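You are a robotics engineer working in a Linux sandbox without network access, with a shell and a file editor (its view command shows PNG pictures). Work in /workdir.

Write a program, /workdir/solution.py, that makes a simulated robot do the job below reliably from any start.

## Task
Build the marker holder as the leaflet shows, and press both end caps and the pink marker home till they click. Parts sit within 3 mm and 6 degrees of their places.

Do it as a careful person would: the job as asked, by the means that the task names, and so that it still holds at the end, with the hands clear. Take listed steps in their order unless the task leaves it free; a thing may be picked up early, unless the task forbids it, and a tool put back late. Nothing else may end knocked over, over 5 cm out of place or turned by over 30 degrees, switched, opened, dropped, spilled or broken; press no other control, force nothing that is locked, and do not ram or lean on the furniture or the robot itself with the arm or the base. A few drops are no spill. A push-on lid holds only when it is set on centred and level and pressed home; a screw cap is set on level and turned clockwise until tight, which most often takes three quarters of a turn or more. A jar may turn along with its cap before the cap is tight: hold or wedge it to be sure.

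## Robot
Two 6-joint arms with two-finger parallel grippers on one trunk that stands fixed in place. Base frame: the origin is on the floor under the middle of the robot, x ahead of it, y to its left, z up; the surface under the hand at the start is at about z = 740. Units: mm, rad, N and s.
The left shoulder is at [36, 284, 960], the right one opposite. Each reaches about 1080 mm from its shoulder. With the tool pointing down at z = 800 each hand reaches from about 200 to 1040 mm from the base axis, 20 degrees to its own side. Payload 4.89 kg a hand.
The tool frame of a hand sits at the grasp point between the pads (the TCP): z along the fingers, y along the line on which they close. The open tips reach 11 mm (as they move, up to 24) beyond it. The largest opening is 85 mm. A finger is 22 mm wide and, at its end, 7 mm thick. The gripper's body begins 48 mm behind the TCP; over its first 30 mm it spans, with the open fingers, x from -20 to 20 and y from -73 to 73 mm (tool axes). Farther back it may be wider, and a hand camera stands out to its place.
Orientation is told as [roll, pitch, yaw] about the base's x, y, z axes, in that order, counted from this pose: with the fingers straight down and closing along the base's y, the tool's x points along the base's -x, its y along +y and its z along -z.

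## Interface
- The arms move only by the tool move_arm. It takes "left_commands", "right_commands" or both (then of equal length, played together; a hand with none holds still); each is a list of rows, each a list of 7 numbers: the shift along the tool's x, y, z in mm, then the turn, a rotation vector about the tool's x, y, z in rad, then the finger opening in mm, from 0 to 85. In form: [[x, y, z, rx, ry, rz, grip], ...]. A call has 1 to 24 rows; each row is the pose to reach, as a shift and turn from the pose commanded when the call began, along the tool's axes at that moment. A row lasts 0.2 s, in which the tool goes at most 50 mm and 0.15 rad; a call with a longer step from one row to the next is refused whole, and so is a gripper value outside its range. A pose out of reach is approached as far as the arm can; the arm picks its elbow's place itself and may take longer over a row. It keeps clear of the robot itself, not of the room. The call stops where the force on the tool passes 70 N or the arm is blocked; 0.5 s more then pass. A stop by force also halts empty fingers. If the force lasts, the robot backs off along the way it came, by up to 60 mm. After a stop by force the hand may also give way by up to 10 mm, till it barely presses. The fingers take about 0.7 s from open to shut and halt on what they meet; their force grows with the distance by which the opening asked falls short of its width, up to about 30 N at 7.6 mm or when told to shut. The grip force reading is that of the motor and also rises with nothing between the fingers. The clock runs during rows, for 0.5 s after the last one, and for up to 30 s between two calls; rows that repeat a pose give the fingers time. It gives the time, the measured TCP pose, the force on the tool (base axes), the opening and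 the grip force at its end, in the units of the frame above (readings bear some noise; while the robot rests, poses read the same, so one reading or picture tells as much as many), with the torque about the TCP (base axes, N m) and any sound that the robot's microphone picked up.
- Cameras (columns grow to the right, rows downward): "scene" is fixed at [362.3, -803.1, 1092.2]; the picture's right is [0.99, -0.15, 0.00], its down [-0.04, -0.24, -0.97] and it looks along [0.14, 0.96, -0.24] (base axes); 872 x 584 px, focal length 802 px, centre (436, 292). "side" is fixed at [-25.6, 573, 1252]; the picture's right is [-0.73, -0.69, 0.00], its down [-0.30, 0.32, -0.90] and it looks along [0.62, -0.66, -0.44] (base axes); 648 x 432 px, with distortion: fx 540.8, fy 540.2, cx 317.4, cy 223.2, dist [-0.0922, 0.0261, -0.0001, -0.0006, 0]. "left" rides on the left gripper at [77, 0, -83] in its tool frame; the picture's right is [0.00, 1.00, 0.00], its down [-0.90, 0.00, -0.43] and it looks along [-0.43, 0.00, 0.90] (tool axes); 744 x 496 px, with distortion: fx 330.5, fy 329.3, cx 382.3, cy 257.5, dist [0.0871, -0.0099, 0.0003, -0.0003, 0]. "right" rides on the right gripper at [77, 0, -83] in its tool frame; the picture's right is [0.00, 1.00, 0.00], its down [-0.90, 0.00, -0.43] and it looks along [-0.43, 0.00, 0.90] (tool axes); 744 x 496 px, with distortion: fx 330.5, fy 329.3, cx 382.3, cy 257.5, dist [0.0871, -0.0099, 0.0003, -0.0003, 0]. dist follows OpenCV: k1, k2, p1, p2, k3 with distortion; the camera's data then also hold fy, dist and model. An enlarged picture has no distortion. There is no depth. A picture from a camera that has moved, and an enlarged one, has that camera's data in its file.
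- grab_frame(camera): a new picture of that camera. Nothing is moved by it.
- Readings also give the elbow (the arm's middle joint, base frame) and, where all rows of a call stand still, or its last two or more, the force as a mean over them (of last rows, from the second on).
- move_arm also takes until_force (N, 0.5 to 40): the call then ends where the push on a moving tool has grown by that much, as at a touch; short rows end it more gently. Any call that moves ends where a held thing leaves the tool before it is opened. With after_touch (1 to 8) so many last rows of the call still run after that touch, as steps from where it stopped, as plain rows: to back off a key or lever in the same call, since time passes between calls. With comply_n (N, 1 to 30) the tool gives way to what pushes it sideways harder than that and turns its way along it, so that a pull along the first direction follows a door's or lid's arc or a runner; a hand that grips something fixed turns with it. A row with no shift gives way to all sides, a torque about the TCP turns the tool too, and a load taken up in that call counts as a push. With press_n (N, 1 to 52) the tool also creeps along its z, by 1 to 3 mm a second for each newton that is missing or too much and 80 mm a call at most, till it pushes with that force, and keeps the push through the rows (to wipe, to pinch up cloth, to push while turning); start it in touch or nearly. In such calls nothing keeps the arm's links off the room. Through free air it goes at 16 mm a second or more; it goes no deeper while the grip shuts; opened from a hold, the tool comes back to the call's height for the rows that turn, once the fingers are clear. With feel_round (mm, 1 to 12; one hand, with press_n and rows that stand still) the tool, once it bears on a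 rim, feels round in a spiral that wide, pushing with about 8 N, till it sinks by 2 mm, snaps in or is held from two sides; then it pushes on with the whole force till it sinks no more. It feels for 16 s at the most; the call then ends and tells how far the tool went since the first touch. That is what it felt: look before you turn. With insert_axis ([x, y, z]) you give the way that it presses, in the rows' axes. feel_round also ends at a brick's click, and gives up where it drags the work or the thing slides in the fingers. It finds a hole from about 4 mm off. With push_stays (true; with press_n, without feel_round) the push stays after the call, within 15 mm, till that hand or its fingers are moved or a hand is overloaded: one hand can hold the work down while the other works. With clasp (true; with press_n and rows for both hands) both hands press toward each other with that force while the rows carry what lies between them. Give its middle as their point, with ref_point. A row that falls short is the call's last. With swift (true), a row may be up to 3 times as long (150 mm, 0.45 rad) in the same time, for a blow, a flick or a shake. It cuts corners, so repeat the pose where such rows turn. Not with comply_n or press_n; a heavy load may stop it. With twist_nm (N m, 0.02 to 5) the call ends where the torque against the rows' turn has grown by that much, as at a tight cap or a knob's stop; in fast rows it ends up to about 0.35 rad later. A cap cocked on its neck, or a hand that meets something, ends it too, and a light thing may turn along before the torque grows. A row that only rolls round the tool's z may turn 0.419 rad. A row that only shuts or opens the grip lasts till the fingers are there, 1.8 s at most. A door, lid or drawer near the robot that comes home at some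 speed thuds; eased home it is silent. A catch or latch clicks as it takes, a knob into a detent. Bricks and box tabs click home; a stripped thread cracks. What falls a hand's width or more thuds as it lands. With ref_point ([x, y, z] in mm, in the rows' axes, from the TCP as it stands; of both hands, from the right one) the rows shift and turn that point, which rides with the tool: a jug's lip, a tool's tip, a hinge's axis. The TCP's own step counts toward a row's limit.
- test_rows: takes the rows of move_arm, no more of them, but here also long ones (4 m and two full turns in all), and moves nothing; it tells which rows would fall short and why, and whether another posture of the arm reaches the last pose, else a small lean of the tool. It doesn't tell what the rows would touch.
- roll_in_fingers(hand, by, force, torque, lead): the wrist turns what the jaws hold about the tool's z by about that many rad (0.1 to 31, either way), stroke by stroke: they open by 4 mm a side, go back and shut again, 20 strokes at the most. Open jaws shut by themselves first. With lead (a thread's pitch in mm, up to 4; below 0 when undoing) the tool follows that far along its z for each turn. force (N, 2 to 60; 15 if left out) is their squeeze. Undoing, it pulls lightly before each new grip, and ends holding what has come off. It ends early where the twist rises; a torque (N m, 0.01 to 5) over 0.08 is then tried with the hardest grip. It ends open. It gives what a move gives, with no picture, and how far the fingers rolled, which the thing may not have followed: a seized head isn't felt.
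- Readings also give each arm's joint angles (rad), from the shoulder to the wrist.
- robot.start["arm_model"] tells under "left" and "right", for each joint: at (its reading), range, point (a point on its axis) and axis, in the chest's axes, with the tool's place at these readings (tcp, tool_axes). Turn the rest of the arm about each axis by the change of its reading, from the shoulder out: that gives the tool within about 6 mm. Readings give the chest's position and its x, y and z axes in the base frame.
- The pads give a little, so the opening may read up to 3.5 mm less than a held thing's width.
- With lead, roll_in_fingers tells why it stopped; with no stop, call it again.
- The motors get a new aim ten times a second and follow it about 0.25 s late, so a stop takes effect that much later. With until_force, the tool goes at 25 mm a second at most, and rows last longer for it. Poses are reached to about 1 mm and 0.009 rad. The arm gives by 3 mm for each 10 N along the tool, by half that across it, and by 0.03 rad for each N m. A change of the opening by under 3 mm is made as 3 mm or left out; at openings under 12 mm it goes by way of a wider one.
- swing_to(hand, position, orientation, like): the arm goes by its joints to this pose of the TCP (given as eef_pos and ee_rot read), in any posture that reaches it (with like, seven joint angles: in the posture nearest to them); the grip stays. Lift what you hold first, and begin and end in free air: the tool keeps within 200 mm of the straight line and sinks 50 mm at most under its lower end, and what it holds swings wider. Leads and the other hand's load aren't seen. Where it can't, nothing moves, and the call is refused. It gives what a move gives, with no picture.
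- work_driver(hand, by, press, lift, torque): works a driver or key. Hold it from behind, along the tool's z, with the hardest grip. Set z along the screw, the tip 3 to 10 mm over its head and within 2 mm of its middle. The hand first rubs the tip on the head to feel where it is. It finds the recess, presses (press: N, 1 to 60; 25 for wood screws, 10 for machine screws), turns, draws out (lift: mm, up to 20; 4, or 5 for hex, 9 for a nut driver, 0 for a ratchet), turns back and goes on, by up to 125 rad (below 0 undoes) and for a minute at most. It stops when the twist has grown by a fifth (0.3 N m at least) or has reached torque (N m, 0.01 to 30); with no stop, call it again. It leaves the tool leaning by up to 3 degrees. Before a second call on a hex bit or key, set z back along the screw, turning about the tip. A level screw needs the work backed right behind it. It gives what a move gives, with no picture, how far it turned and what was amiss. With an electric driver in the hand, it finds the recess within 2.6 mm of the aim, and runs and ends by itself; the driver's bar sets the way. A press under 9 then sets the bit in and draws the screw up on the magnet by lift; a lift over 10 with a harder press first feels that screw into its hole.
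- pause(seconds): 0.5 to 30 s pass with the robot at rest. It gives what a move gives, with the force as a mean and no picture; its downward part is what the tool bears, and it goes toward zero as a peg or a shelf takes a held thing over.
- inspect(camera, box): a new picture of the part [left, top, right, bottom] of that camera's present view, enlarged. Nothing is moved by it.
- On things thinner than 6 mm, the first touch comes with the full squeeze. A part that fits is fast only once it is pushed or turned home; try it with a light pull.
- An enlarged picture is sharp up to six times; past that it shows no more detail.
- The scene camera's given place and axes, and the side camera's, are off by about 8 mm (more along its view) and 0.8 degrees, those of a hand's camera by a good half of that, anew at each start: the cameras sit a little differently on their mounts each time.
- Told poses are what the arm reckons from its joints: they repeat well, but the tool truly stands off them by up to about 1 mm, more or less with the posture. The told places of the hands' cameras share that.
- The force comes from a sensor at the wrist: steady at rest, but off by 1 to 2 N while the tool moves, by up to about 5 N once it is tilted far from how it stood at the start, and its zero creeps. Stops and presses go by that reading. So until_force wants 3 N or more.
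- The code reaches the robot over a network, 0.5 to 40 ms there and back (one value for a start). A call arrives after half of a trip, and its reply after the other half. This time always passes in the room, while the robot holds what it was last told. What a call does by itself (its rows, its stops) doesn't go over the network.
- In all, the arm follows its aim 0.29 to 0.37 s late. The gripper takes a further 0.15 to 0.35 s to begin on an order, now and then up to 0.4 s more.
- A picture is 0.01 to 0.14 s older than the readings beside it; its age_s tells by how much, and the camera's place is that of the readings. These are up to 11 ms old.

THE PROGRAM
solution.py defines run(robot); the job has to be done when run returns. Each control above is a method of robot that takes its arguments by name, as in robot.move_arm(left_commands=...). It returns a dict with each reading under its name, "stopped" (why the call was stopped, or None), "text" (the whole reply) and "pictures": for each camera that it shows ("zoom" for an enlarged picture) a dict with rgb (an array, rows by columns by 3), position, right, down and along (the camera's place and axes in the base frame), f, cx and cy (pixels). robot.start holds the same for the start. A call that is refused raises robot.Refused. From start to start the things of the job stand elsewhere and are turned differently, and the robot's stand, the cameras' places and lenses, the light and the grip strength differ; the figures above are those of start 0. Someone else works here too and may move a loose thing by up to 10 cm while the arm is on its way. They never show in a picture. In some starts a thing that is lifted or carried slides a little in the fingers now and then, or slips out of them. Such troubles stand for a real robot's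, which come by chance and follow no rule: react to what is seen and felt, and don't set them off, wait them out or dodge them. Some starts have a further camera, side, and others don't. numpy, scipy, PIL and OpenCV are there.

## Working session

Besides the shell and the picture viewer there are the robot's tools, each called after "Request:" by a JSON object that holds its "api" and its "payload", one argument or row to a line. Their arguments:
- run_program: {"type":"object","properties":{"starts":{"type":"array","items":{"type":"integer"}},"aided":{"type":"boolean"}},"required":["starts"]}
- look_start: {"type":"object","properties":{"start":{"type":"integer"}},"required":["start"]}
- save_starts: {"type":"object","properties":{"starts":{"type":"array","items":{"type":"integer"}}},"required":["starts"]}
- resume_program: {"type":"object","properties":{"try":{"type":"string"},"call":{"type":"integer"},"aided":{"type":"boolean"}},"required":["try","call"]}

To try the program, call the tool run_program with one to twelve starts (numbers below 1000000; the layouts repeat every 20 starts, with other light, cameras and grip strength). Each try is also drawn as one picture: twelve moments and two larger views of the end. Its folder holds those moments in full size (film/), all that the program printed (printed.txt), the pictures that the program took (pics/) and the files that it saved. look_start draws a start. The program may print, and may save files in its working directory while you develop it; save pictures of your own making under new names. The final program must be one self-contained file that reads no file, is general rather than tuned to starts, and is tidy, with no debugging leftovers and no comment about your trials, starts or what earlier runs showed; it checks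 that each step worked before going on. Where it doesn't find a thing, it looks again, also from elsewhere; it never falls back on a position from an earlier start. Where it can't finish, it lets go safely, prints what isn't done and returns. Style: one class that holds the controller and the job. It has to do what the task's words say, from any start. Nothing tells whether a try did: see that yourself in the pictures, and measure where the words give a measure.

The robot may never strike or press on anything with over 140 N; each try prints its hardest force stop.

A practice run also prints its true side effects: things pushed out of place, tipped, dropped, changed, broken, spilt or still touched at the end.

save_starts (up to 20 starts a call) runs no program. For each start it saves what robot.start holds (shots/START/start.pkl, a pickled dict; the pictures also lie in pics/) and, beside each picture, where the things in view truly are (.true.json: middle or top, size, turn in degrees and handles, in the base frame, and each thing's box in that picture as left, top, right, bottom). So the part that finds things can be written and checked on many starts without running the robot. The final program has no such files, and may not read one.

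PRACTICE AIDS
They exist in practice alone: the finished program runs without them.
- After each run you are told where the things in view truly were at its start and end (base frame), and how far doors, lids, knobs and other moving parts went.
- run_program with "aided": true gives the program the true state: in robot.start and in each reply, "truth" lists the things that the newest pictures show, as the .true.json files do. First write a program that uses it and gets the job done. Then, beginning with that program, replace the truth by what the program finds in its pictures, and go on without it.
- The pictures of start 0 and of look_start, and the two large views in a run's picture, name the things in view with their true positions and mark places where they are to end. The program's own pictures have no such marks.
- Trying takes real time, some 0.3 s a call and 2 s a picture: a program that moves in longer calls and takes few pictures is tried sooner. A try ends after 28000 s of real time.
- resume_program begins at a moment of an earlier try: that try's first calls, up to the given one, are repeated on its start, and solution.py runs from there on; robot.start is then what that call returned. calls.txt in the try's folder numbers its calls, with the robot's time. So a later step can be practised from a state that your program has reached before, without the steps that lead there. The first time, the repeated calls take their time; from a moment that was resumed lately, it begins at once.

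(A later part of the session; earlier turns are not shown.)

```bash
cd /workdir && sed -n 330,864p src/d_job.py
```

```text
        for thing in sorted([thing for thing in self.things if thing.kind == kind] + [found], key=lambda thing: -thing.match):
            if all(norm(middle_of(kind, thing.pose) - middle_of(kind, other.pose)) > 12 for other in kept):
                kept.append(thing)
        self.things = [thing for thing in self.things if thing.kind != kind] + kept[:self.wanted(kind)]
        if found.match > GOOD_MATCH:
            self.spots.append(middle_of(kind, found.pose)[:2])

    def near_loss(self, point):
        return any(norm((point - place)[:2]) < 200 for place in self.lost)

    def lookouts(self):
        """Poses, higher than any leaflet, from which the working hand's camera sees the table between them."""
        shoulder = np.array([60, 420 * HANDS[self.hand], TABLE + 320])
        for x, y, lean in ((330, 170, -.1), (330, -170, -.1), (530, -170, 0), (530, 170, 0), (730, 170, .2), (730, -170, .2)):
            spot = np.array([x, y * HANDS[self.hand], TABLE + 320])
            tools = (pointing(spot + share * (shoulder - spot), 0, lean) for share in np.arange(0, 1, .03))
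            yield next(tool for tool in tools if stretch(self.hand, tool) < 785)

    def attitudes(self, kind, view, pixel):
        """For each way in which a part may rest with its colour patch at this pixel: its poses at all turns."""
        spec = PARTS[kind]
        spot = on_level(view, pixel, TABLE + spec.patch)
        floors = [TABLE]
        if kind == 'marker' or (kind != 'holder' and (norm(self.wood[:, :2] - spot[:2], axis=1) < 16).sum() > 1):
            floors.insert(0, TABLE + BOARD)
        if kind != 'holder' and self.disturbed and norm(self.holder.pose[:2, 3] - spot[:2]) < 62:
            floors.insert(0, TABLE + DISC)
        for floor, roll in product(floors, np.pi / 2 * np.arange(spec.attitudes if self.disturbed else 1)):
            if roll == np.pi / 2:
                yaws = np.arange(0, 2 * np.pi, 5 / max(spec.length, spec.height))
            else:
                yaws = [0.] if spec.round else self.facing + np.arange(-np.pi / 2, np.pi / 2, 5 / spec.length)
            poses = [resting(kind, yaw, roll, floor) for yaw in yaws]
            middles = [patch_of(kind, pose) for pose in poses]
            yield [shift(*on_level(view, pixel, middle[2]) - middle) @ pose for pose, middle in zip(poses, middles)]

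    def recognise(self, kind, view, pixel, earlier=()):
        """Takes a closer look at a patch of a view. Gives the thing that is there, or None."""
        attitudes, reach = list(self.attitudes(kind, view, pixel)), 12 if PARTS[kind].height > 100 else 7
        cloud = np.vstack([apply(pose, PARTS[kind].outline[::3]) for poses in attitudes for pose in poses[::4]])
        close = self.look_at(cloud, reach + 4)
        results = [self.locate([close, *earlier], kind, poses, reach) for poses in attitudes]
        match, pose = max(results, key=lambda result: result[0] + .025 * result[1][2, 2])
        self.note('recognise' if match > MATCH else 'rejected', kind, pose[:3, 3], 'up', pose[2, 2], np.array([r[0] for r in results]), 'dark', looks_like(close, kind, pose), self.true_place(kind, pose), view=close, pose=pose)  # DEV
        if match < MATCH or not looks_like(close, kind, pose):
            return None
        if apart(pose, close.camera) > 360:
            return new_thing(kind, pose, min(match, GOOD_MATCH - .05), False)
        return new_thing(kind, pose, match, len(attitudes) == 1)

    def suspect(self, kind, view, pixel):
        """Takes a coloured patch near to where a part was lost for that part, though its shape does not fit well."""
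        pose = list(self.attitudes(kind, view, pixel))[-1][0]
        return new_thing(kind, pose, GOOD_MATCH, False) if kind in COLOURED and self.near_loss(patch_of(kind, pose)) else None

    def examine(self, thing):
        """Settles from two sides how a part rests; where it is propped up, only where its colour patch is."""
        kind, patch = thing.kind, patch_of(thing.kind, thing.pose)
        middle, distance = middle_of(kind, thing.pose), 190 + PARTS[kind].height / 2
        self.engage(min(HANDS, key=lambda hand: strain(hand, pointing(middle + 100 * UP)) + self.reluctance(thing, hand)))
        if self.hand not in self.lens:
            self.calibrate()
        self.go_and_see(middle, distance, 0., aim=(.5, -.25))
        first, wide = self.look_at(self.cloud(thing), 20), self.look()
        self.note('first', kind, view=first, pose=thing.pose)  # DEV
        self.go_and_see(middle, distance, 0., aim=(0, .05))
        place = patch_place([wide, self.look()], kind, patch) if kind in COLOURED else None
        found = self.recognise(kind, first, project(first, apply(inv(first.camera), patch if place is None else place)), [first])
        self.note('patch', place, self.true_place(kind, thing.pose), view=wide)  # DEV
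        if found is not None:
            thing.pose = found.pose
        elif place is not None and self.near_loss(place) and not (
                place[2] > TABLE + 40 and norm(place[:2] - self.holder.pose[:2, 3]) < 48):
            thing.pose, thing.propped = shift(*place - patch) @ thing.pose, True
        else:
            self.forget(thing)
            raise RuntimeError('the %s is not where it was' % kind)
        thing.sure = True

    def scan(self, view):
        """Looks for the missing things in a wide view. The parts are only sought once the camera is calibrated."""
        area = work_area(view, self.leaflets)
        if area.sum() < 5000:
            return
        masks = colour_masks(view, area)
        self.note('scan', self.missing(), view.tool[:3, 3], view=view)  # DEV
        if self.hand in self.lens:
            pixels = np.argwhere(cv2.erode((masks['wood'] & area).astype(np.uint8), np.ones((5, 5), np.uint8)))[::9, ::-1]
            points = on_level(view, pixels, TABLE + 2 * BOARD)
            points = points[norm(points[:, :2] - view.camera[:2, 3], axis=1) < 400]
            points[:, :2] = 8 * np.round(points[:, :2] / 8)
            self.wood = np.unique(np.vstack([self.wood, points]).round(), axis=0)
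        for kind in self.missing(GOOD_MATCH):
            if kind != 'holder' and ('holder' in self.missing() or self.hand not in self.lens):
                return
            known = [self.cloud(thing) for thing in self.things
                     if kind not in COLOURED and (thing.kind != kind or thing.match > GOOD_MATCH)]
            known = cv2.dilate(covered(view, known).astype(np.uint8), np.ones((7, 7), np.uint8))
            for pixel in patches(view, masks[kind] & area & (known == 0), kind)[:6]:
                if kind in self.missing(GOOD_MATCH + .01):
                    for found in filter(None, (self.recognise(kind, view, pixel), self.suspect(kind, view, pixel))):
                        self.admit(found)

    def survey(self):
        """Maps the leaflets from pairs of views, and looks out for the holder."""
        self.engage('left')
        points = np.zeros((0, 3))
        for tool in self.lookouts():
            if not self.in_reach(tool):
                continue
            self.travel(tool)
            first = self.look()
            self.move(shift(y=20) @ tool)
            second = self.look()
            points = np.vstack([points, raised_points(first, second)])
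            self.leaflets = leaflets(points)
            self.note('stereo', len(points), [cloud[[0, 30], :2].round().tolist() for cloud in self.leaflets], view=first)  # DEV
            self.scan(second)
        return True

    def search(self, kind):
        """Looks for what is missing: where a thing was lost, then all over the table; for this kind with both hands."""
        for hand in [self.hand] + [other for other in HANDS if other != self.hand and self.held is None]:
            self.engage(hand)
            if self.held is None:
                self.opening[hand] = FULLY_OPEN
            if hand not in self.lens and 'holder' not in self.missing():
                self.calibrate()
            near = [self.viewpoint(np.r_[place[:2], TABLE], 400, [(0, 0), (0, .25)]) for place in self.lost[-1:]]
            far = sorted(self.lookouts(), key=lambda tool: sum(norm(tool[:3, 3] - place) for place in self.lost[-1:]))
            for tool in near + far:
                if tool is not None and self.in_reach(tool):
                    self.travel(tool)
                    self.scan(self.look())
                    if not self.missing(GOOD_MATCH) or (kind == 'holder' and kind not in self.missing(GOOD_MATCH)):
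                        return
            if any(thing.kind == kind for thing in self.things):
                return
        self.lost, self.disturbed = [], True
        raise RuntimeError('the %s cannot be found' % kind)

    # ---- planning

    def reluctance(self, thing, hand, yaw=None):
        """A cost for changing hands, and for doing again what has failed with this thing."""
        again = [2 + 3 * (yaw is not None and abs(yaw - other) < .5) for used, other in thing.failed if used == hand]
        return .5 * (hand != self.hand) + .7 * (hand not in self.lens) + sum(again)

    def awkwardness(self, hand, tool, points, opening, lift):
        """A cost for having the hand at this pose and lifting it from there; infinite where it cannot be done."""
        if max(stretch(hand, shift(z=z) @ tool) for z in (0, lift)) > 808:
            return np.inf
        points = points[norm(points[:, :2] - tool[:2, 3], axis=1) < 480]
        room = min(self.clearance(hand, shift(z=z) @ tool, points, opening) for z in (0, 30, 60))
        cost = max(strain(hand, shift(z=z) @ tool) for z in (0, lift)) + max(20 - room, 0) ** 2 / 60
        return cost if room > 2 else np.inf

    def ranked_yaws(self, hand, kind, pose, points, lift, lean, final_lean=None):
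        """Ranks the hand's yaws for holding a part at pose. Gives (cost, yaw) pairs."""
        ranked = []
        for yaw in grasp_yaws(kind, pose):
            tool = grasp_pose(kind, pose, yaw, lean, final_lean)
            ranked.append((self.awkwardness(hand, tool, points, min(span(kind, pose, tool) + 20, FULLY_OPEN), lift), yaw))
        return sorted(option for option in ranked if option[0] < np.inf)

    def fitting_yaws(self, hand, kind, x, lean):
        lowest = max(PARTS[kind].seat, RELEASE)
        goal, points = self.holder.pose @ shift(x, 0, lowest), self.obstacles()
        points = points[(points[:, 2] > goal[2, 3] + PARTS[kind].grip) & (norm(points[:, :2] - goal[:2, 3], axis=1) > 10)]
        return goal, self.ranked_yaws(hand, kind, goal, points, HOVER - lowest, lean)

    def plan(self, thing, x):
        """Engages the hand that best takes a standing part to x on the holder. Gives its yaw and lean, or None."""
        kind, points, options = thing.kind, self.obstacles(thing), {hand: [] for hand in HANDS}
        for hand, lean in product(HANDS, (0, .12, -.12, .24, -.24, .36, -.36, .48)):
            if len(options[hand]) < 8 or min(options[hand])[0] > 8 * abs(lean) + self.reluctance(thing, hand):
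                goal, fits = self.fitting_yaws(hand, kind, x, lean)
                takes = self.ranked_yaws(hand, kind, thing.pose, points, 110, lean)
                options[hand] += [(a + b + 8 * abs(lean) + self.reluctance(thing, hand, take), lean, take, put)
                                  for a, take in takes for b, put in fits[:1]]
        for hand in sorted(filter(options.get, HANDS), key=lambda hand: min(options[hand])):
            self.engage(hand)
            for cost, lean, take, put in sorted(options[hand])[:12]:
                tools = grasp_pose(kind, thing.pose, take, lean), grasp_pose(kind, goal, put, lean)
                if all(self.in_reach(shift(z=80) @ tool, tool) for tool in tools):
                    self.note('plan', kind, hand, lean, take, put, cost)  # DEV
                    return take, lean
        return None

    def turning_grasps(self, hand, kind, pose, points):
        """Cost, yaw, lean and final lean of the grasps with which a hand can give a fallen part a quarter turn up."""
        for lean, final in TURNING_LEANS if turnable(kind) and not stands(pose) else ():
            for cost, yaw in self.ranked_yaws(hand, kind, pose, points, 60, lean, final):
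                axis = pointing((0, 0, 0), yaw, lean)[:3, :3].T @ pose[:3, 2]
                if pointing((0, 0, 0), 0, final)[2, :3] @ axis > pose[2, 2] + .5:
                    yield cost, yaw, lean, final

    def plan_rearranging(self, thing):
        """Engages a hand that can turn a fallen part up, else one that can move it. Gives yaw and leans, or None."""
        kind, points, options = thing.kind, self.obstacles(thing), []
        poses = [thing.pose]
        if kind == 'spring' and not stands(thing.pose):
            poses.append(thing.pose @ frame(DOWN, (0, 0, PARTS[kind].height)))
        for hand, (index, pose) in product(HANDS, enumerate(poses)):
            grasps = [(cost + 6 + 3 * abs(lean), yaw, lean, None) for lean in (0, .25, -.25, .5, -.5)
                      for cost, yaw in self.ranked_yaws(hand, kind, pose, points, 60, lean)]
            options += [(cost + self.reluctance(thing, hand, yaw), hand, index, yaw, lean, final)
                        for cost, yaw, lean, final in [*grasps, *self.turning_grasps(hand, kind, pose, points)]]
        for cost, hand, index, yaw, lean, final in sorted(options, key=lambda option: option[0])[:16]:
            self.engage(hand)
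            tool = grasp_pose(kind, poses[index], yaw, lean, final)
            if self.in_reach(shift(z=60) @ tool, tool):
                thing.pose = poses[index]
                self.note('rearrange', kind, hand, yaw, lean, final, cost)  # DEV
                return yaw, lean, final
        return None

    def plan_dragging(self, thing):
        """Engages a hand whose closed tips can rest on a part and draw it into the open. Gives tool pose and way."""
        spec, cloud, points = PARTS[thing.kind], self.cloud(thing), self.obstacles(thing)
        points[:len(self.wood), 2] = TABLE + BOARD - 2
        axis = thing.pose[:3, 2 if spec.round else 0] * [1, 1, 0]
        ways = [turn(angle * UP)[0] for angle in np.arange(0, 6.2, np.pi / 8)]
        spots = [np.r_[middle_of(thing.kind, thing.pose)[:2], cloud[:, 2].max()] + along * axis
                 for along in np.array([0, 1, -1]) * max(max(spec.length, spec.height) / 2 - 18, 0)]
        if thing.propped:
            cloud = spots = patch_of(thing.kind, thing.pose)[None] + 6 * UP
        elif spec.round and norm(axis) > .7:
            ways = [axis, -axis]
        low = points[points[:, 2] < spots[0][2] + 10, :2]
        way = 50 * max(ways, key=lambda way: sum(min(cdist(cloud[:, :2] + far * way[:2], low).min(), 40)
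                                                 for far in (8, 20, 35, 50)) - norm(spots[0][:2] + 50 * way[:2] - MIDDLE) / 20)
        options = []
        for hand, spot, yaw, lean in product(HANDS, spots, np.arange(-1.6, 1.7, .4), (0, .25, -.25)):
< truncated lines 235-252 >
...    nearest = min(grasp_yaws(kind, thing.pose), key=lambda option: abs(option - yaw))
            return grasp_pose(kind, thing.pose, nearest, lean, final_lean)

        if self.hand not in self.lens:
            self.calibrate()
        width = span(kind, thing.pose, tool())
        self.opening[self.hand] = min(width + 20, FULLY_OPEN)
        self.go_and_see(middle_of(kind, thing.pose), 270, yaw, np.clip(lean, -.25, .25), aim=(.5, -.4))
        views = [self.measure(thing, 10)]
        self.travel(shift(z=45) @ tool())
        views.append(self.measure(thing, 4, views))
        if self.move(tool(), step=8, until_force=8):
            raise RuntimeError('the hand met something on its way to the %s' % kind)
        self.measure(thing, 3, views)
        self.settle(tool()[:3, 3])
        self.grip(0)
        if abs(self.width() - width) > 2.5:
            raise RuntimeError('the fingers did not close on the %s' % kind)
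        thing.grasp = inv(self.tool()) @ thing.pose
        thing.grasp[1, 3] -= middle_of(kind, thing.grasp)[1]
        thing.span, thing.tries, thing.failed, thing.match, self.held = width, 0, [], 1., thing
        self.check_held()
        self.raise_by(40, step=10)

    def drag(self, thing):
        """Frees a part that lies too close to something, or on it, to be taken."""
        tool, way = self.plan_dragging(thing)
        self.opening[self.hand] = 0
        self.travel(shift(z=25) @ tool)
        touched = self.raise_by(-min(40, tool[2, 3] - TABLE - 2), step=2, rest=0, until_force=4)
        if touched and (thing.propped or self.tool()[2, 3] < tool[2, 3] + 6):
            self.move(shift(*way) @ self.tool(), step=4, press_n=5)
        self.note('dragged', self.tool()[:3, 3] - tool[:3, 3], self.state[self.hand + '_wrist_force'])  # DEV
        self.raise_by(50, step=10)
        thing.pose = shift(*way) @ thing.pose
        self.forget(thing, 110)
        self.all_truth(thing.kind)  # DEV

    def by_faces(self):
        return abs(self.held.grasp[1, 2]) > .7

    def resting_lean(self, near):
        """The lean, close to near, at which the held part's axis is upright or level."""
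        axis = self.held.grasp[:3, 1 if self.by_faces() else 2]
        lean = np.arctan2(-axis[0], -axis[2])
        return lean + np.pi / 2 * np.round((near - lean) / (np.pi / 2))

    def plan_putting_down(self, lean, opening):
        """A tool pose that sets the held part on a free spot between the others, from where it can be turned up."""
        thing, points = self.held, self.obstacles()
        spots = np.unique(np.round([(a + b) / 40 for a, b in product(self.spots, repeat=2)]) * 20, axis=0)
        room = cdist(spots, points[points[:, 2] < TABLE + 140, :2]).min(1)
        costs = np.maximum(110 - room, 0) / 15 + np.abs(spots - MIDDLE) @ [.004, .008]
        costs += sum(2 * (norm(spots - spot, axis=1) < 45) for spot in self.used)
        options = []
        for index, yaw in product(np.argsort(costs)[:12], np.arange(-1.6, 1.7, .4)):
            tool = pointing((0, 0, 0), yaw, lean)
            pose = tool @ thing.grasp
            lowest = apply(pose, PARTS[thing.kind].outline)[:, 2].min()
            tool[:3, 3] = np.r_[spots[index] - middle_of(thing.kind, pose)[:2], TABLE + .7 - lowest]
            cost = costs[index] + self.awkwardness(self.hand, tool, points, opening, 60) + 2 * pose[0, 2]
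            if cost < np.inf and self.clearance(self.hand, tool, points) > 8:
                options.append((cost, tool))
        reachable = []
        for _, tool in sorted(options, key=lambda option: option[0])[:30]:
            if self.in_reach(shift(z=60) @ tool, tool):
                reachable.append(tool)
                pose = tool @ thing.grasp
                turns = (grasp_pose(thing.kind, pose, *grasp[1:]) for grasp in self.turning_grasps(self.hand, thing.kind, pose, points))
                if stands(pose) or not turnable(thing.kind) or any(self.in_reach(shift(z=60) @ turn, turn) for turn in turns):
                    return tool
        if not reachable:
            raise RuntimeError('there is no place to set the %s down' % thing.kind)
        return reachable[0]

    def put_down(self, lean):
        """Sets the held part down at about this lean; one that is on edge is then laid flat."""
        thing, spec = self.held, PARTS[self.held.kind]
        self.check_held()
        on_edge = self.by_faces()
        opening = min(self.width() + (40 if on_edge else 20), FULLY_OPEN)
        tool = self.plan_putting_down(self.resting_lean(lean), opening)
        self.used.append(middle_of(thing.kind, tool @ thing.grasp)[:2])
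        self.travel(shift(z=40) @ tool)
        self.check_held()
        self.move(shift(z=35) @ pointing(tool[:3, 3], heading(tool), self.resting_lean(lean)))
        tips = apply(self.tool(), [0, 0, TIP])[2] - TABLE
        touched = self.raise_by(-27, step=3, rest=0, until_force=5) or self.raise_by(24 - tips, step=1, rest=0, until_force=3.5)
        if not touched or self.tool()[2, 3] > tool[2, 3] + 14:
            raise RuntimeError('the %s does not come to rest on the table there' % thing.kind)
        thing.pose, thing.sure, self.held = self.tool() @ thing.grasp, False, None
        self.note('put down', thing.kind, thing.pose[:3, 3], thing.pose[:3, 2], self.tool()[:3, 3] - tool[:3, 3])  # DEV
        self.disturbed = True
        self.grip(self.width() + 4)
        self.grip(opening)
        if on_edge:
            self.raise_by(.6 * spec.width, step=6)
            self.move(self.tool() @ shift(y=20 + .5 * spec.width), step=3)
            thing.pose = shift(*.7 * spec.width * self.tool()[:3, 1]) @ thing.pose
        self.raise_by(60, step=10)

    def fitting_pose(self, x, height, yaw):
        """The tool pose that holds the held part upright at x on the holder with its foot at height."""
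        grasp = self.held.grasp
        if not PARTS[self.held.kind].round:
            yaw = heading(self.holder.pose) + np.pi * np.round((yaw - heading(self.holder.pose)) / np.pi)
            yaw -= np.arctan(grasp[0, 1] / grasp[1, 1])
        tool = pointing((0, 0, 0), yaw, self.resting_lean(0))
        tool[:3, 3] = apply(self.holder.pose, [x, 0, height]) - tool[:3, :3] @ grasp[:3, 3]
        return tool

    def line_up(self, x):
        """Brings the held part right over its place, from views of both."""
        kind, points = self.held.kind, self.obstacles()
        yaws = (yaw for _, yaw in self.fitting_yaws(self.hand, kind, x, self.resting_lean(0))[1])
        yaw = next((yaw for yaw in yaws if self.in_reach(*(self.fitting_pose(x, z, yaw) for z in (HOVER, RELEASE)))), None)
        if yaw is None:
            raise RuntimeError('the %s hand cannot bring the %s to the holder' % (self.hand, kind))
        above = self.fitting_pose(x, HOVER, yaw)
        asides = (shift(*above[:2, :2] @ side) @ above for side in ((-45, 0), (-20, 45), (-20, -45), (0, 50), (0, -50)))
        self.travel(next((tool for tool in asides
                          if self.clearance(self.hand, tool, points) > 15 and self.in_reach(tool)), above))
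        self.check_held()
        self.measure(self.holder, 8)
        if not self.held.askew:
            self.move(self.fitting_pose(x, HOVER, yaw), self.fitting_pose(x, PARTS[kind].entry + 12, yaw), step=15)
        view = self.check_held()
        if self.held.askew:
            raise RuntimeError('the %s has shifted too far in the fingers' % kind)
        position = apply(self.holder.pose, [x, 0, PARTS[kind].entry + 3]) - view.tool[:3, :3] @ self.held.grasp[:3, 3]
        self.move(frame(self.tool()[:3, :3], position), step=4)
        self.settle(position)
        self.note('lined up', self.tool()[:3, 3] - position, stretch(self.hand, self.tool()))  # DEV

    def foot_height(self):
        return (self.tool() @ self.held.grasp)[2, 3] - self.holder.pose[2, 3]

    def press(self):
        """Pushes down, step by step, until a click is heard, and eases off again."""
        rest = self.push()
        for _ in range(10):
            if 'snap' in self.sounds or self.push() - rest > 35:
                break
            self.raise_by(-3, step=1)
        self.note('press', self.sounds, self.push() - rest)  # DEV
        self.raise_by(max(self.push() - rest - 3, 0) * .3, step=2)

    def insert(self):
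        """Lowers the held part to its seat, feeling along the fingers' pads where it is held up, and lets it go."""
        kind, spec, start = self.held.kind, PARTS[self.held.kind], self.tool()
        for offset, force in ((None, 7), (0, 10), (1.2, 7), (-1.2, 7), (2.4, 7), (-2.4, 7)):
            if offset is not None:
                self.raise_by(3, step=2)
                self.settle(at_height(start @ shift(offset), self.tool()[2, 3])[:3, 3])
            self.raise_by(max(spec.seat - 5, RELEASE) - self.foot_height(), step=1.5, rest=0, until_force=force)
            self.note('lower', offset, self.foot_height(), self.state[self.hand + '_wrist_force'])  # DEV
            if self.foot_height() < max(spec.seat, RELEASE) + 5.5:
                break
        else:
            raise RuntimeError('the %s does not go on' % kind)
        if spec.snaps:
            self.press()
        self.things, self.held = [thing for thing in self.things if thing is not self.held], None
        self.grip(spec.width + 12)
        self.raise_by(max(TABLE + 185 - self.tool()[2, 3], 50), step=20)

    def sits(self, kind, x):
        """Looks whether the part is in its place on the holder."""
        spec = PARTS[kind]
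        self.opening[self.hand] = FULLY_OPEN
        self.go_and_see(apply(self.holder.pose, [x, 0, spec.seat + spec.height / 2]), 250, heading(self.tool()), aim=(0, .05))
        self.measure(self.holder, 8)
        view = self.look_at(apply(self.holder.pose @ shift(x, 0, spec.seat), spec.outline), 10)
        pose = inv(view.camera) @ self.holder.pose
        offset, match = fit([view], assembly_shape(self.done + [(kind, x)], last_only=True), lambda x, _: pose @ shift(*x),
                            np.zeros(3), [.2, .2, 1], reaches=(1.5, .7, .5))
        self.note('sits', kind, offset, match, view=view, pose=self.holder.pose @ shift(*offset) @ shift(x, 0, spec.seat))  # DEV
        return match[0] > .5 and norm(offset) < 2.5

    def press_with_fingertips(self, kind, x):
        self.opening[self.hand] = 0
        top = apply(self.holder.pose, [x, 0, PARTS[kind].seat + PARTS[kind].height])
        tools = (pointing(top + [0, 0, TIP + 8], yaw) for yaw in (0, .8, -.8, 1.5, -1.5))
        tool = max(tools, key=lambda tool: stretch(self.hand, tool) < 805)
        self.travel(shift(z=25) @ tool)
        self.move(tool, step=10)
        self.raise_by(-12, step=1, rest=0, until_force=4)
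        self.press()
        self.raise_by(40, step=20)

    def recover(self):
        """After a setback: notes a part that has gone from the fingers, and lifts the hand clear."""
        self.state.update(self.robot.pause(seconds=2))
        if self.held is not None and self.width() < self.held.span - 4:
            thing, self.held = self.held, None
            thing.pose = self.tool() @ thing.grasp
            self.forget(thing, 170)
            self.all_truth(thing.kind)  # DEV
        if self.held is None and self.opening[self.hand] == 0:
            self.grip(self.width() + 16)
        grip = 0 if self.held is None else PARTS[self.held.kind].grip
        self.move(self.lifted(self.tool(), TABLE + HOVER + TIP + grip), step=10)

    def take(self, kind, x):
        """Picks up a standing part of this kind for x; or brings one nearer to that, and holds nothing."""
        if self.missing():
            self.search(kind)
        thing = min((thing for thing in self.things if thing.kind == kind),
                    key=lambda thing: apart(thing.pose, self.holder.pose))
        self.brought, yaw = False, 0.
        try:
            if not thing.sure:
                self.examine(thing)
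            low = PARTS[kind].height < 30 or not stands(thing.pose)
            if thing.propped or (low and len(thing.failed) > 1):
                return self.drag(thing)
            direct = self.plan(thing, x) if stands(thing.pose) else None
            plan = (*direct, None) if direct else self.plan_rearranging(thing)
            if plan is None and low:
                return self.drag(thing)
            if plan is None:
                raise RuntimeError('no hand can take the %s' % kind)
            yaw, lean, final_lean = plan
            self.pick(thing, yaw, lean, final_lean)
        except RuntimeError:
            thing.failed.append((self.hand, yaw))
            if len(thing.failed) > 2:
                self.forget(thing, 110)
            raise
        if not direct:
            self.put_down(lean if final_lean is None else final_lean)

    def advance(self, kind, x):
        """Does the next thing towards having this part in its place. Tells whether it is there."""
        if 'holder' in self.missing():
            self.search('holder')
        elif self.hand not in self.lens:
            self.calibrate()
        elif self.held is not None and (self.held.askew or self.held.tries > 1 or self.held.grasp[2, 2] > -.85):
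            self.put_down(leaning(self.tool()))
        elif self.held is not None:
            self.held.tries, self.brought, self.sounds = self.held.tries + 1, True, ''
            self.line_up(x)
            self.insert()
        elif self.brought and self.sits(kind, x):
            if PARTS[kind].snaps and 'snap' not in self.sounds:
                self.press_with_fingertips(kind, x)
            return True
        else:
            self.take(kind, x)
        return False

    def attempt(self, action, *arguments):
        """Gives the result of an action, or None after a setback."""
        try:
            if self.troubled:
                self.recover()
                self.troubled = False
            return action(*arguments)
        except (RuntimeError, self.robot.Refused) as trouble:
            pass  # print('Setback:', trouble)
            self.note('FAIL', trouble, self.tool()[:3, 3])  # DEV
            self.troubled = True
            return None

    def withdraw(self):
        """Sets down whatever is still held and takes the hand away from the work."""
        if self.held is not None:
            self.put_down(leaning(self.tool()))
        self.opening[self.hand] = FULLY_OPEN
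        self.park()
        return True

    def run(self):
        if any(self.attempt(self.survey) for _ in range(3)):
            for step in STEPS:
                self.brought = False
                if not any(self.attempt(self.advance, *step) for _ in range(36)):
                    break
                self.done.append(step)
        any(self.attempt(self.withdraw) for _ in range(3))
        left = [kind for kind, _ in STEPS[len(self.done):]]
        print('Not fitted: ' + ', '.join(left) if left else 'The marker holder is built.')
        self.note('END', len(self.done))  # DEV
```

```bash
cd /workdir && cat src/y_dev.py src/x_drop2.py src/x_drop.py dl.sh mk2.sh mkd.sh
```

```text
    NAMES={'holder base':'holder','coil spring':'spring','blue carriage':'carriage','red bridge':'bridge','end cap':'cap','pink marker':'marker'}
    def note(self,*a,view=None,pose=None):
        import pickle,re
        np.set_printoptions(precision=2,suppress=True,linewidth=200)
        tag=''
        if view is not None:
            self.count=getattr(self,'count',0)+1; tag='#%d'%self.count
            d={k:v for k,v in vars(view).items() if k not in('tone','rgb')}; d['png']=cv2.imencode('.jpg',view.rgb,[1,97])[1]
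            with open('views.pkl','ab') as f: pickle.dump((self.count,a[:2],d,pose,list(self.done)),f)
        line=' '.join(str(round(float(x),2) if isinstance(x,(float,np.floating)) else x) for x in a)
        with open('log.txt','a') as f: print('%.0f'%self.state['time'],re.sub(' +',' ',line).replace('[ ','[').replace(' ]',']'),tag,file=f)
    def nearest_truth(self,kind,p):
        T=[t for t in self.last_truth or [] if self.NAMES.get(t['name'])==kind]
        return min(T,key=lambda t:norm(t['centre']-p)) if T else None
    def true_grasp(self,view,thing):
        t=self.nearest_truth(thing.kind,view.tool[:3,3])
        return '' if t is None else 'TRUE-mine %s tilt %s'%((apply(inv(view.tool),t['centre'])-apply(thing.grasp,[0,0,PARTS[thing.kind].height/2])).round(1),t['tilt'])
    def true_place(self,kind,pose):
        p=apply(pose,[0,0,PARTS[kind].height/2]); t=self.nearest_truth(kind,p)
        if self.last_truth is None: return ''
        return 'TRUE none' if t is None else 'TRUE-mine %s tilt %s'%((t['centre']-p).round(),t['tilt'])
    def all_truth(self,kind):
        if getattr(self,'last_truth',None) is None: return
        out={}
        for cam in ('scene','side','left','right'):
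            try: r=self.robot.grab_frame(camera=cam)
            except self.robot.Refused: continue
            for t in r['truth']:
                if self.NAMES.get(t['name']) in (kind,'holder'): out[t['name'],tuple(t['centre'])]=(t['yaw'],t['tilt'])
        self.note('   truth',' | '.join('%s %s yaw %d tilt %d'%(n.split()[-1],np.array(c).astype(int),*v) for (n,c),v in out.items()))


def run(robot):
    MarkerHolderJob(robot).run()


class Dropper(MarkerHolderJob):
    """practice only: carries each kind towards the holder, lets it fall on the way, and recovers it"""
    def __init__(self,robot):
        super().__init__(robot)
        self.rng=np.random.default_rng(int(robot.start['left_eef_pos'][0]*10)+SEED); self.armed=False; self.left=0
        real=robot; job=self
        class Wrap:
            Refused=real.Refused; start=real.start
            def __getattr__(s,n): return getattr(real,n)
            def move_arm(s,**kw):
                key=job.hand+'_commands'; rows=kw[key]
                if job.held is not None and job.armed:
                    job.armed=False
                    k=int(job.rng.uniform(.25,.7)*len(rows))
                    rows=[list(r) for r in (rows+[rows[-1]]*3)[:min(k+3,24)]]
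                    for r in rows[k:]: r[6]=min(job.width()+14,85)
                    real.move_arm(**{key:rows}); r=real.move_arm(**{key:[[0]*7]*2}); r=dict(r)
                    r['stopped']='DROP: the held thing left the tool'; return r
                return real.move_arm(**kw)
        self.robot=Wrap()
    def line_up(self,x):
        if self.left:
            self.left-=1; self.armed=True
            return super().line_up(x)
        self.note('RECOVERED',self.held.kind)
        self.put_down(leaning(self.tool())); self.finished=True
    def insert(self):
        pass
    def sits(self,kind,x):
        return False
    def run(self):
        self.attempt(self.survey)
        for kind,n in PLAN:
            self.left,self.finished=n,False
            x=dict(STEPS)[kind]
            for k in range(10*n+4):
                self.attempt(self.advance,kind,x)
                if self.finished: break
            else:
                self.note('GAVE UP',kind); break
        any(self.attempt(self.withdraw) for _ in range(3))
        self.note('END',0)
SEED=0
PLAN=[('bridge',2),('cap',2),('marker',3)]
def run(robot):
    Dropper(robot).run()


class Dropper(MarkerHolderJob):
    HAZARD=.06
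    KINDS=('bridge','cap','marker')
    def __init__(self,robot):
        super().__init__(robot)
        self.rng=np.random.default_rng(int(robot.start['left_eef_pos'][0]*10)+SEED); self.drops={}; self.armed=False
        real=robot; job=self
        class Wrap:
            Refused=real.Refused; start=real.start
            def __getattr__(s,n): return getattr(real,n)
            def move_arm(s,**kw):
                key=job.hand+'_commands'; rows=kw[key]
                if job.held is not None and job.armed and job.held.kind in job.KINDS and job.drops.get(len(job.done),0)<MAXD and 'until_force' not in kw:
                    for k in range(len(rows)):
                        if norm(rows[k][:3])>3 and job.rng.random()<job.HAZARD:
                            job.drops[len(job.done)]=job.drops.get(len(job.done),0)+1; job.armed=False
                            rows=[list(r) for r in (rows+[rows[-1]]*3)[:min(k+3,24)]]
                            for r in rows[k:]: r[6]=min(job.width()+14,85)
                            real.move_arm(**{key:rows}); r=real.move_arm(**{key:[[0]*7]*2}); r=dict(r)
                            r['stopped']='DROP: the held thing left the tool'; return r
                return real.move_arm(**kw)
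        self.robot=Wrap()
    def plan(self,thing,x):
        p=super().plan(thing,x); self.will=p is not None; return p
    def plan_rearranging(self,thing):
        self.will=False; return super().plan_rearranging(thing)
    def check_held(self):
        v=super().check_held(); self.checks+=1; self.armed=self.will and self.checks<3; return v
    def pick(self,*a):
        self.checks=0; self.armed=False; return super().pick(*a)
    def put_down(self,*a):
        self.will=self.armed=False; return super().put_down(*a)
SEED,MAXD=0,2
def run(robot):
    Dropper(robot).run()
# dl.sh RUN start [head] : digest of a drop test
grep -E "FAIL|truth|RECOVERED|GAVE|rearrange|put down|drag|patch|stopped" runs/$1_start$2/log.txt | grep -v -E "DROP|changed by as much" | sed 's/has slipped out of the fingers/SLIP/; s/is not where it was/GONE/; s/base \[[^|]*|//; s/| base .*//; s/dark True//; s/TRUE-mine/T-m/; s/  */ /g' | cut -c1-140 | head -${3:-60}
cat src/a_geometry.py src/b_fit.py src/c_find.py src/d_job.py src/y_dev.py src/x_drop2.py > solution.py
cd /workdir; sh mk.sh; cat src/x_drop.py >> solution.py; python3 -c "import solution"
```

```bash
cd /workdir && sed -n 560,584p src/d_job.py; grep -n "FAIL\|sits\|measure" runs/024_start201/log.txt | sed -n 14,40p | cut -c1-170
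```

```text
        way = 50 * max(ways, key=lambda way: sum(min(cdist(cloud[:, :2] + far * way[:2], low).min(), 40)
                                                 for far in (8, 20, 35, 50)) - norm(spots[0][:2] + 50 * way[:2] - MIDDLE) / 20)
        options = []
        for hand, spot, yaw, lean in product(HANDS, spots, np.arange(-1.6, 1.7, .4), (0, .25, -.25)):
            tool = pointing(spot + 11 * abs(np.sin(lean)) * UP, yaw, lean) @ shift(z=-TIP)
            cost = max(self.awkwardness(hand, shift(*share * way) @ tool, points, 0, 60) for share in (0, 1))
            options.append((cost + 4 * abs(lean) + norm(spot - spots[0]) / 40 + self.reluctance(thing, hand, yaw), hand, tool))
        for cost, hand, tool in sorted(options, key=lambda option: option[0])[:12]:
            if cost < np.inf:
                self.engage(hand)
                if self.in_reach(shift(z=60) @ tool, tool, shift(*way) @ tool):
                    self.note('drag', thing.kind, hand, tool[:3, 3], heading(tool), leaning(tool), way, cost)  # DEV
                    return tool, way
        raise RuntimeError('no hand can get at the %s' % thing.kind)

    # ---- handling the parts

    def pick(self, thing, yaw, lean, final_lean=None):
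        kind = thing.kind

        def tool():
            nearest = min(grasp_yaws(kind, thing.pose), key=lambda option: abs(option - yaw))
            return grasp_pose(kind, thing.pose, nearest, lean, final_lean)

        if self.hand not in self.lens:
49:118 measure spring [532.59 165.2 739.89] [-0.05 0.01 -0.09] 0.69 #44
52:126 measure holder [482.18 -157.52 739.46] [0.11 -0.34 -0.11] 0.91 #47
56:149 measure holder [482.12 -157.26 739.57] [-0.06 0.26 0.11] 0.77 #49
57:149 sits spring [-0.16 0.23 0.2] [0.9] #50
59:152 measure carriage [286.22 -20.74 739.9] [-1.46 1.22 -0.1] 0.98 #51
60:155 measure carriage [286.42 -20.99 739.77] [0.2 -0.26 -0.13] 0.98 #52
61:158 measure carriage [286.35 -20.85 739.78] [-0.07 0.14 0.] 0.98 #53
64:165 measure holder [482.31 -157.67 739.49] [0.19 -0.41 -0.08] 0.69 #56
71:189 measure holder [482.38 -157.43 739.36] [0.07 0.24 -0.14] 0.7 #58
72:189 sits carriage [-0.04 -0.04 0.14] [0.95] #59
74:202 measure holder [483.76 -159.34 736.] [1.38 -1.91 -3.35] 0.6 #60
75:206 measure holder [481.53 -158.91 735.52] [-2.23 0.43 -0.48] 0.74 #61
76:210 measure holder [482.11 -159.83 735.31] [0.58 -0.92 -0.21] 0.69 #62
77:214 measure holder [483.43 -158.77 735.57] [1.32 1.06 0.25] 0.62 #63
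78:218 measure holder [483.07 -159.99 734.92] [-0.36 -1.22 -0.64] 0.65 #64
80:224 measure bridge [356.12 -242.82 739.81] [0.7 -1.27 -0.14] 0.97 #65
81:227 measure bridge [355.7 -242.6 739.63] [-0.42 0.22 -0.18] 0.96 #66
82:230 measure bridge [352.52 -244.06 739.59] [-3.18 -1.47 -0.04] 0.0 #67
83:230 FAIL the bridge is not where it was [356.14 -242.66 764.71] 
90:254 measure bridge [408.71 -263.16 739.77] [0.56 0.13 -0.09] 0.96 #73
91:256 measure bridge [408.21 -263.39 739.74] [-0.5 -0.23 -0.03] 0.93 #74
92:259 measure bridge [408.24 -263.51 739.66] [0.03 -0.12 -0.08] 0.87 #75
95:266 measure holder [482.58 -157.96 739.08] [0.04 0.34 -0.11] 0.67 #78
100:279 measure holder [482.99 -158.48 739.07] [0.41 -0.52 -0.01] 0.52 #80
101:279 sits bridge [-0.05 -0.09 0.12] [0.9] #81
103:284 measure cap [393.21 -334.63 739.98] [0.12 -1.19 -0.01] 0.95 #82
104:286 measure cap [393.14 -334.76 739.97] [-0.07 -0.13 -0.] 0.7 #83
```

```bash
cd /workdir && for d in runs/01[2-9]_* runs/02*; do [ -f $d/log.txt ] || continue; grep -n "left the tool" $d/log.txt | grep -v DROP | while read l; do n=${l%%:*}; echo "$d $(sed -n "$((n-1))p" $d/log.txt | cut -c1-40) || $(sed -n "${n}p" $d/log.txt | sed 's/stopped.*tool//' | cut -c1-80)"; done; done | cut -c1-170; ls runs | wc -l
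```

```text
runs/012_start2 100 in hand carriage [-0.02  0.01  0.06] || 102 FAIL the left hand did not get through: ; the commanded pose is now the meas
runs/013_start3 276 in hand bridge [0.01 0.09 0.05] [0.  || 280  ; the commanded pose is now the [637.2 -106.5 923.7] 
runs/013_start4 269 in hand bridge [-0.14 -0.04 0.09] [0 || 270  ; the commanded pose is now the [861.06 -134.98 806.98] 
runs/015_start105 162 in hand carriage [-0.15 -0.17 0.1] [ || 164  ; the commanded pose is now the [470.96 110.69 811.22] 
runs/016_start110 79 in hand spring [-0. 0.32 -0.05] [-0.0 || 84  ; the commanded pose is now the [469.6 -11.08 942.93] 
runs/017_start115 248 in hand carriage [-0.11 -0.08 0.09]  || 250  ; the commanded pose is now the [342.18 71.23 810.71] 
runs/017_start115 280 in hand carriage [-0.05 -0.08 -0.03] || 282  ; the commanded pose is now the [342.17 71.97 810.71] 
runs/020_start121 106 in hand bridge [0.07 0.13 -0.03] [0. || 107  ; the commanded pose is now the [356.41 -242.24 805.31] 
runs/020_start126 1826 in hand marker [0.13 -0.15 -0.47] [ || 1827  ; the commanded pose is now the [299.44 20.39 805.28] 
runs/020_start126 1875 in hand marker [-0.12 0. 0.4] [0. - || 1878  ; the commanded pose is now the [299.97 20.14 780.93] 
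runs/024_start203 137 in hand spring [-0. 0.2 0.04] [0.01  || 140  ; the commanded pose is now the [709.13 56.9 944.72] 
59
```

```bash
cd /workdir && sed -i "s/^SEED=0/SEED=1/; s/^PLAN=.*/PLAN=[('spring',2),('carriage',2),('bridge',1),('cap',2),('marker',2)]/" src/x_drop2.py && sh mk2.sh && python3 -c "import solution"
```

```text
(no output)
```

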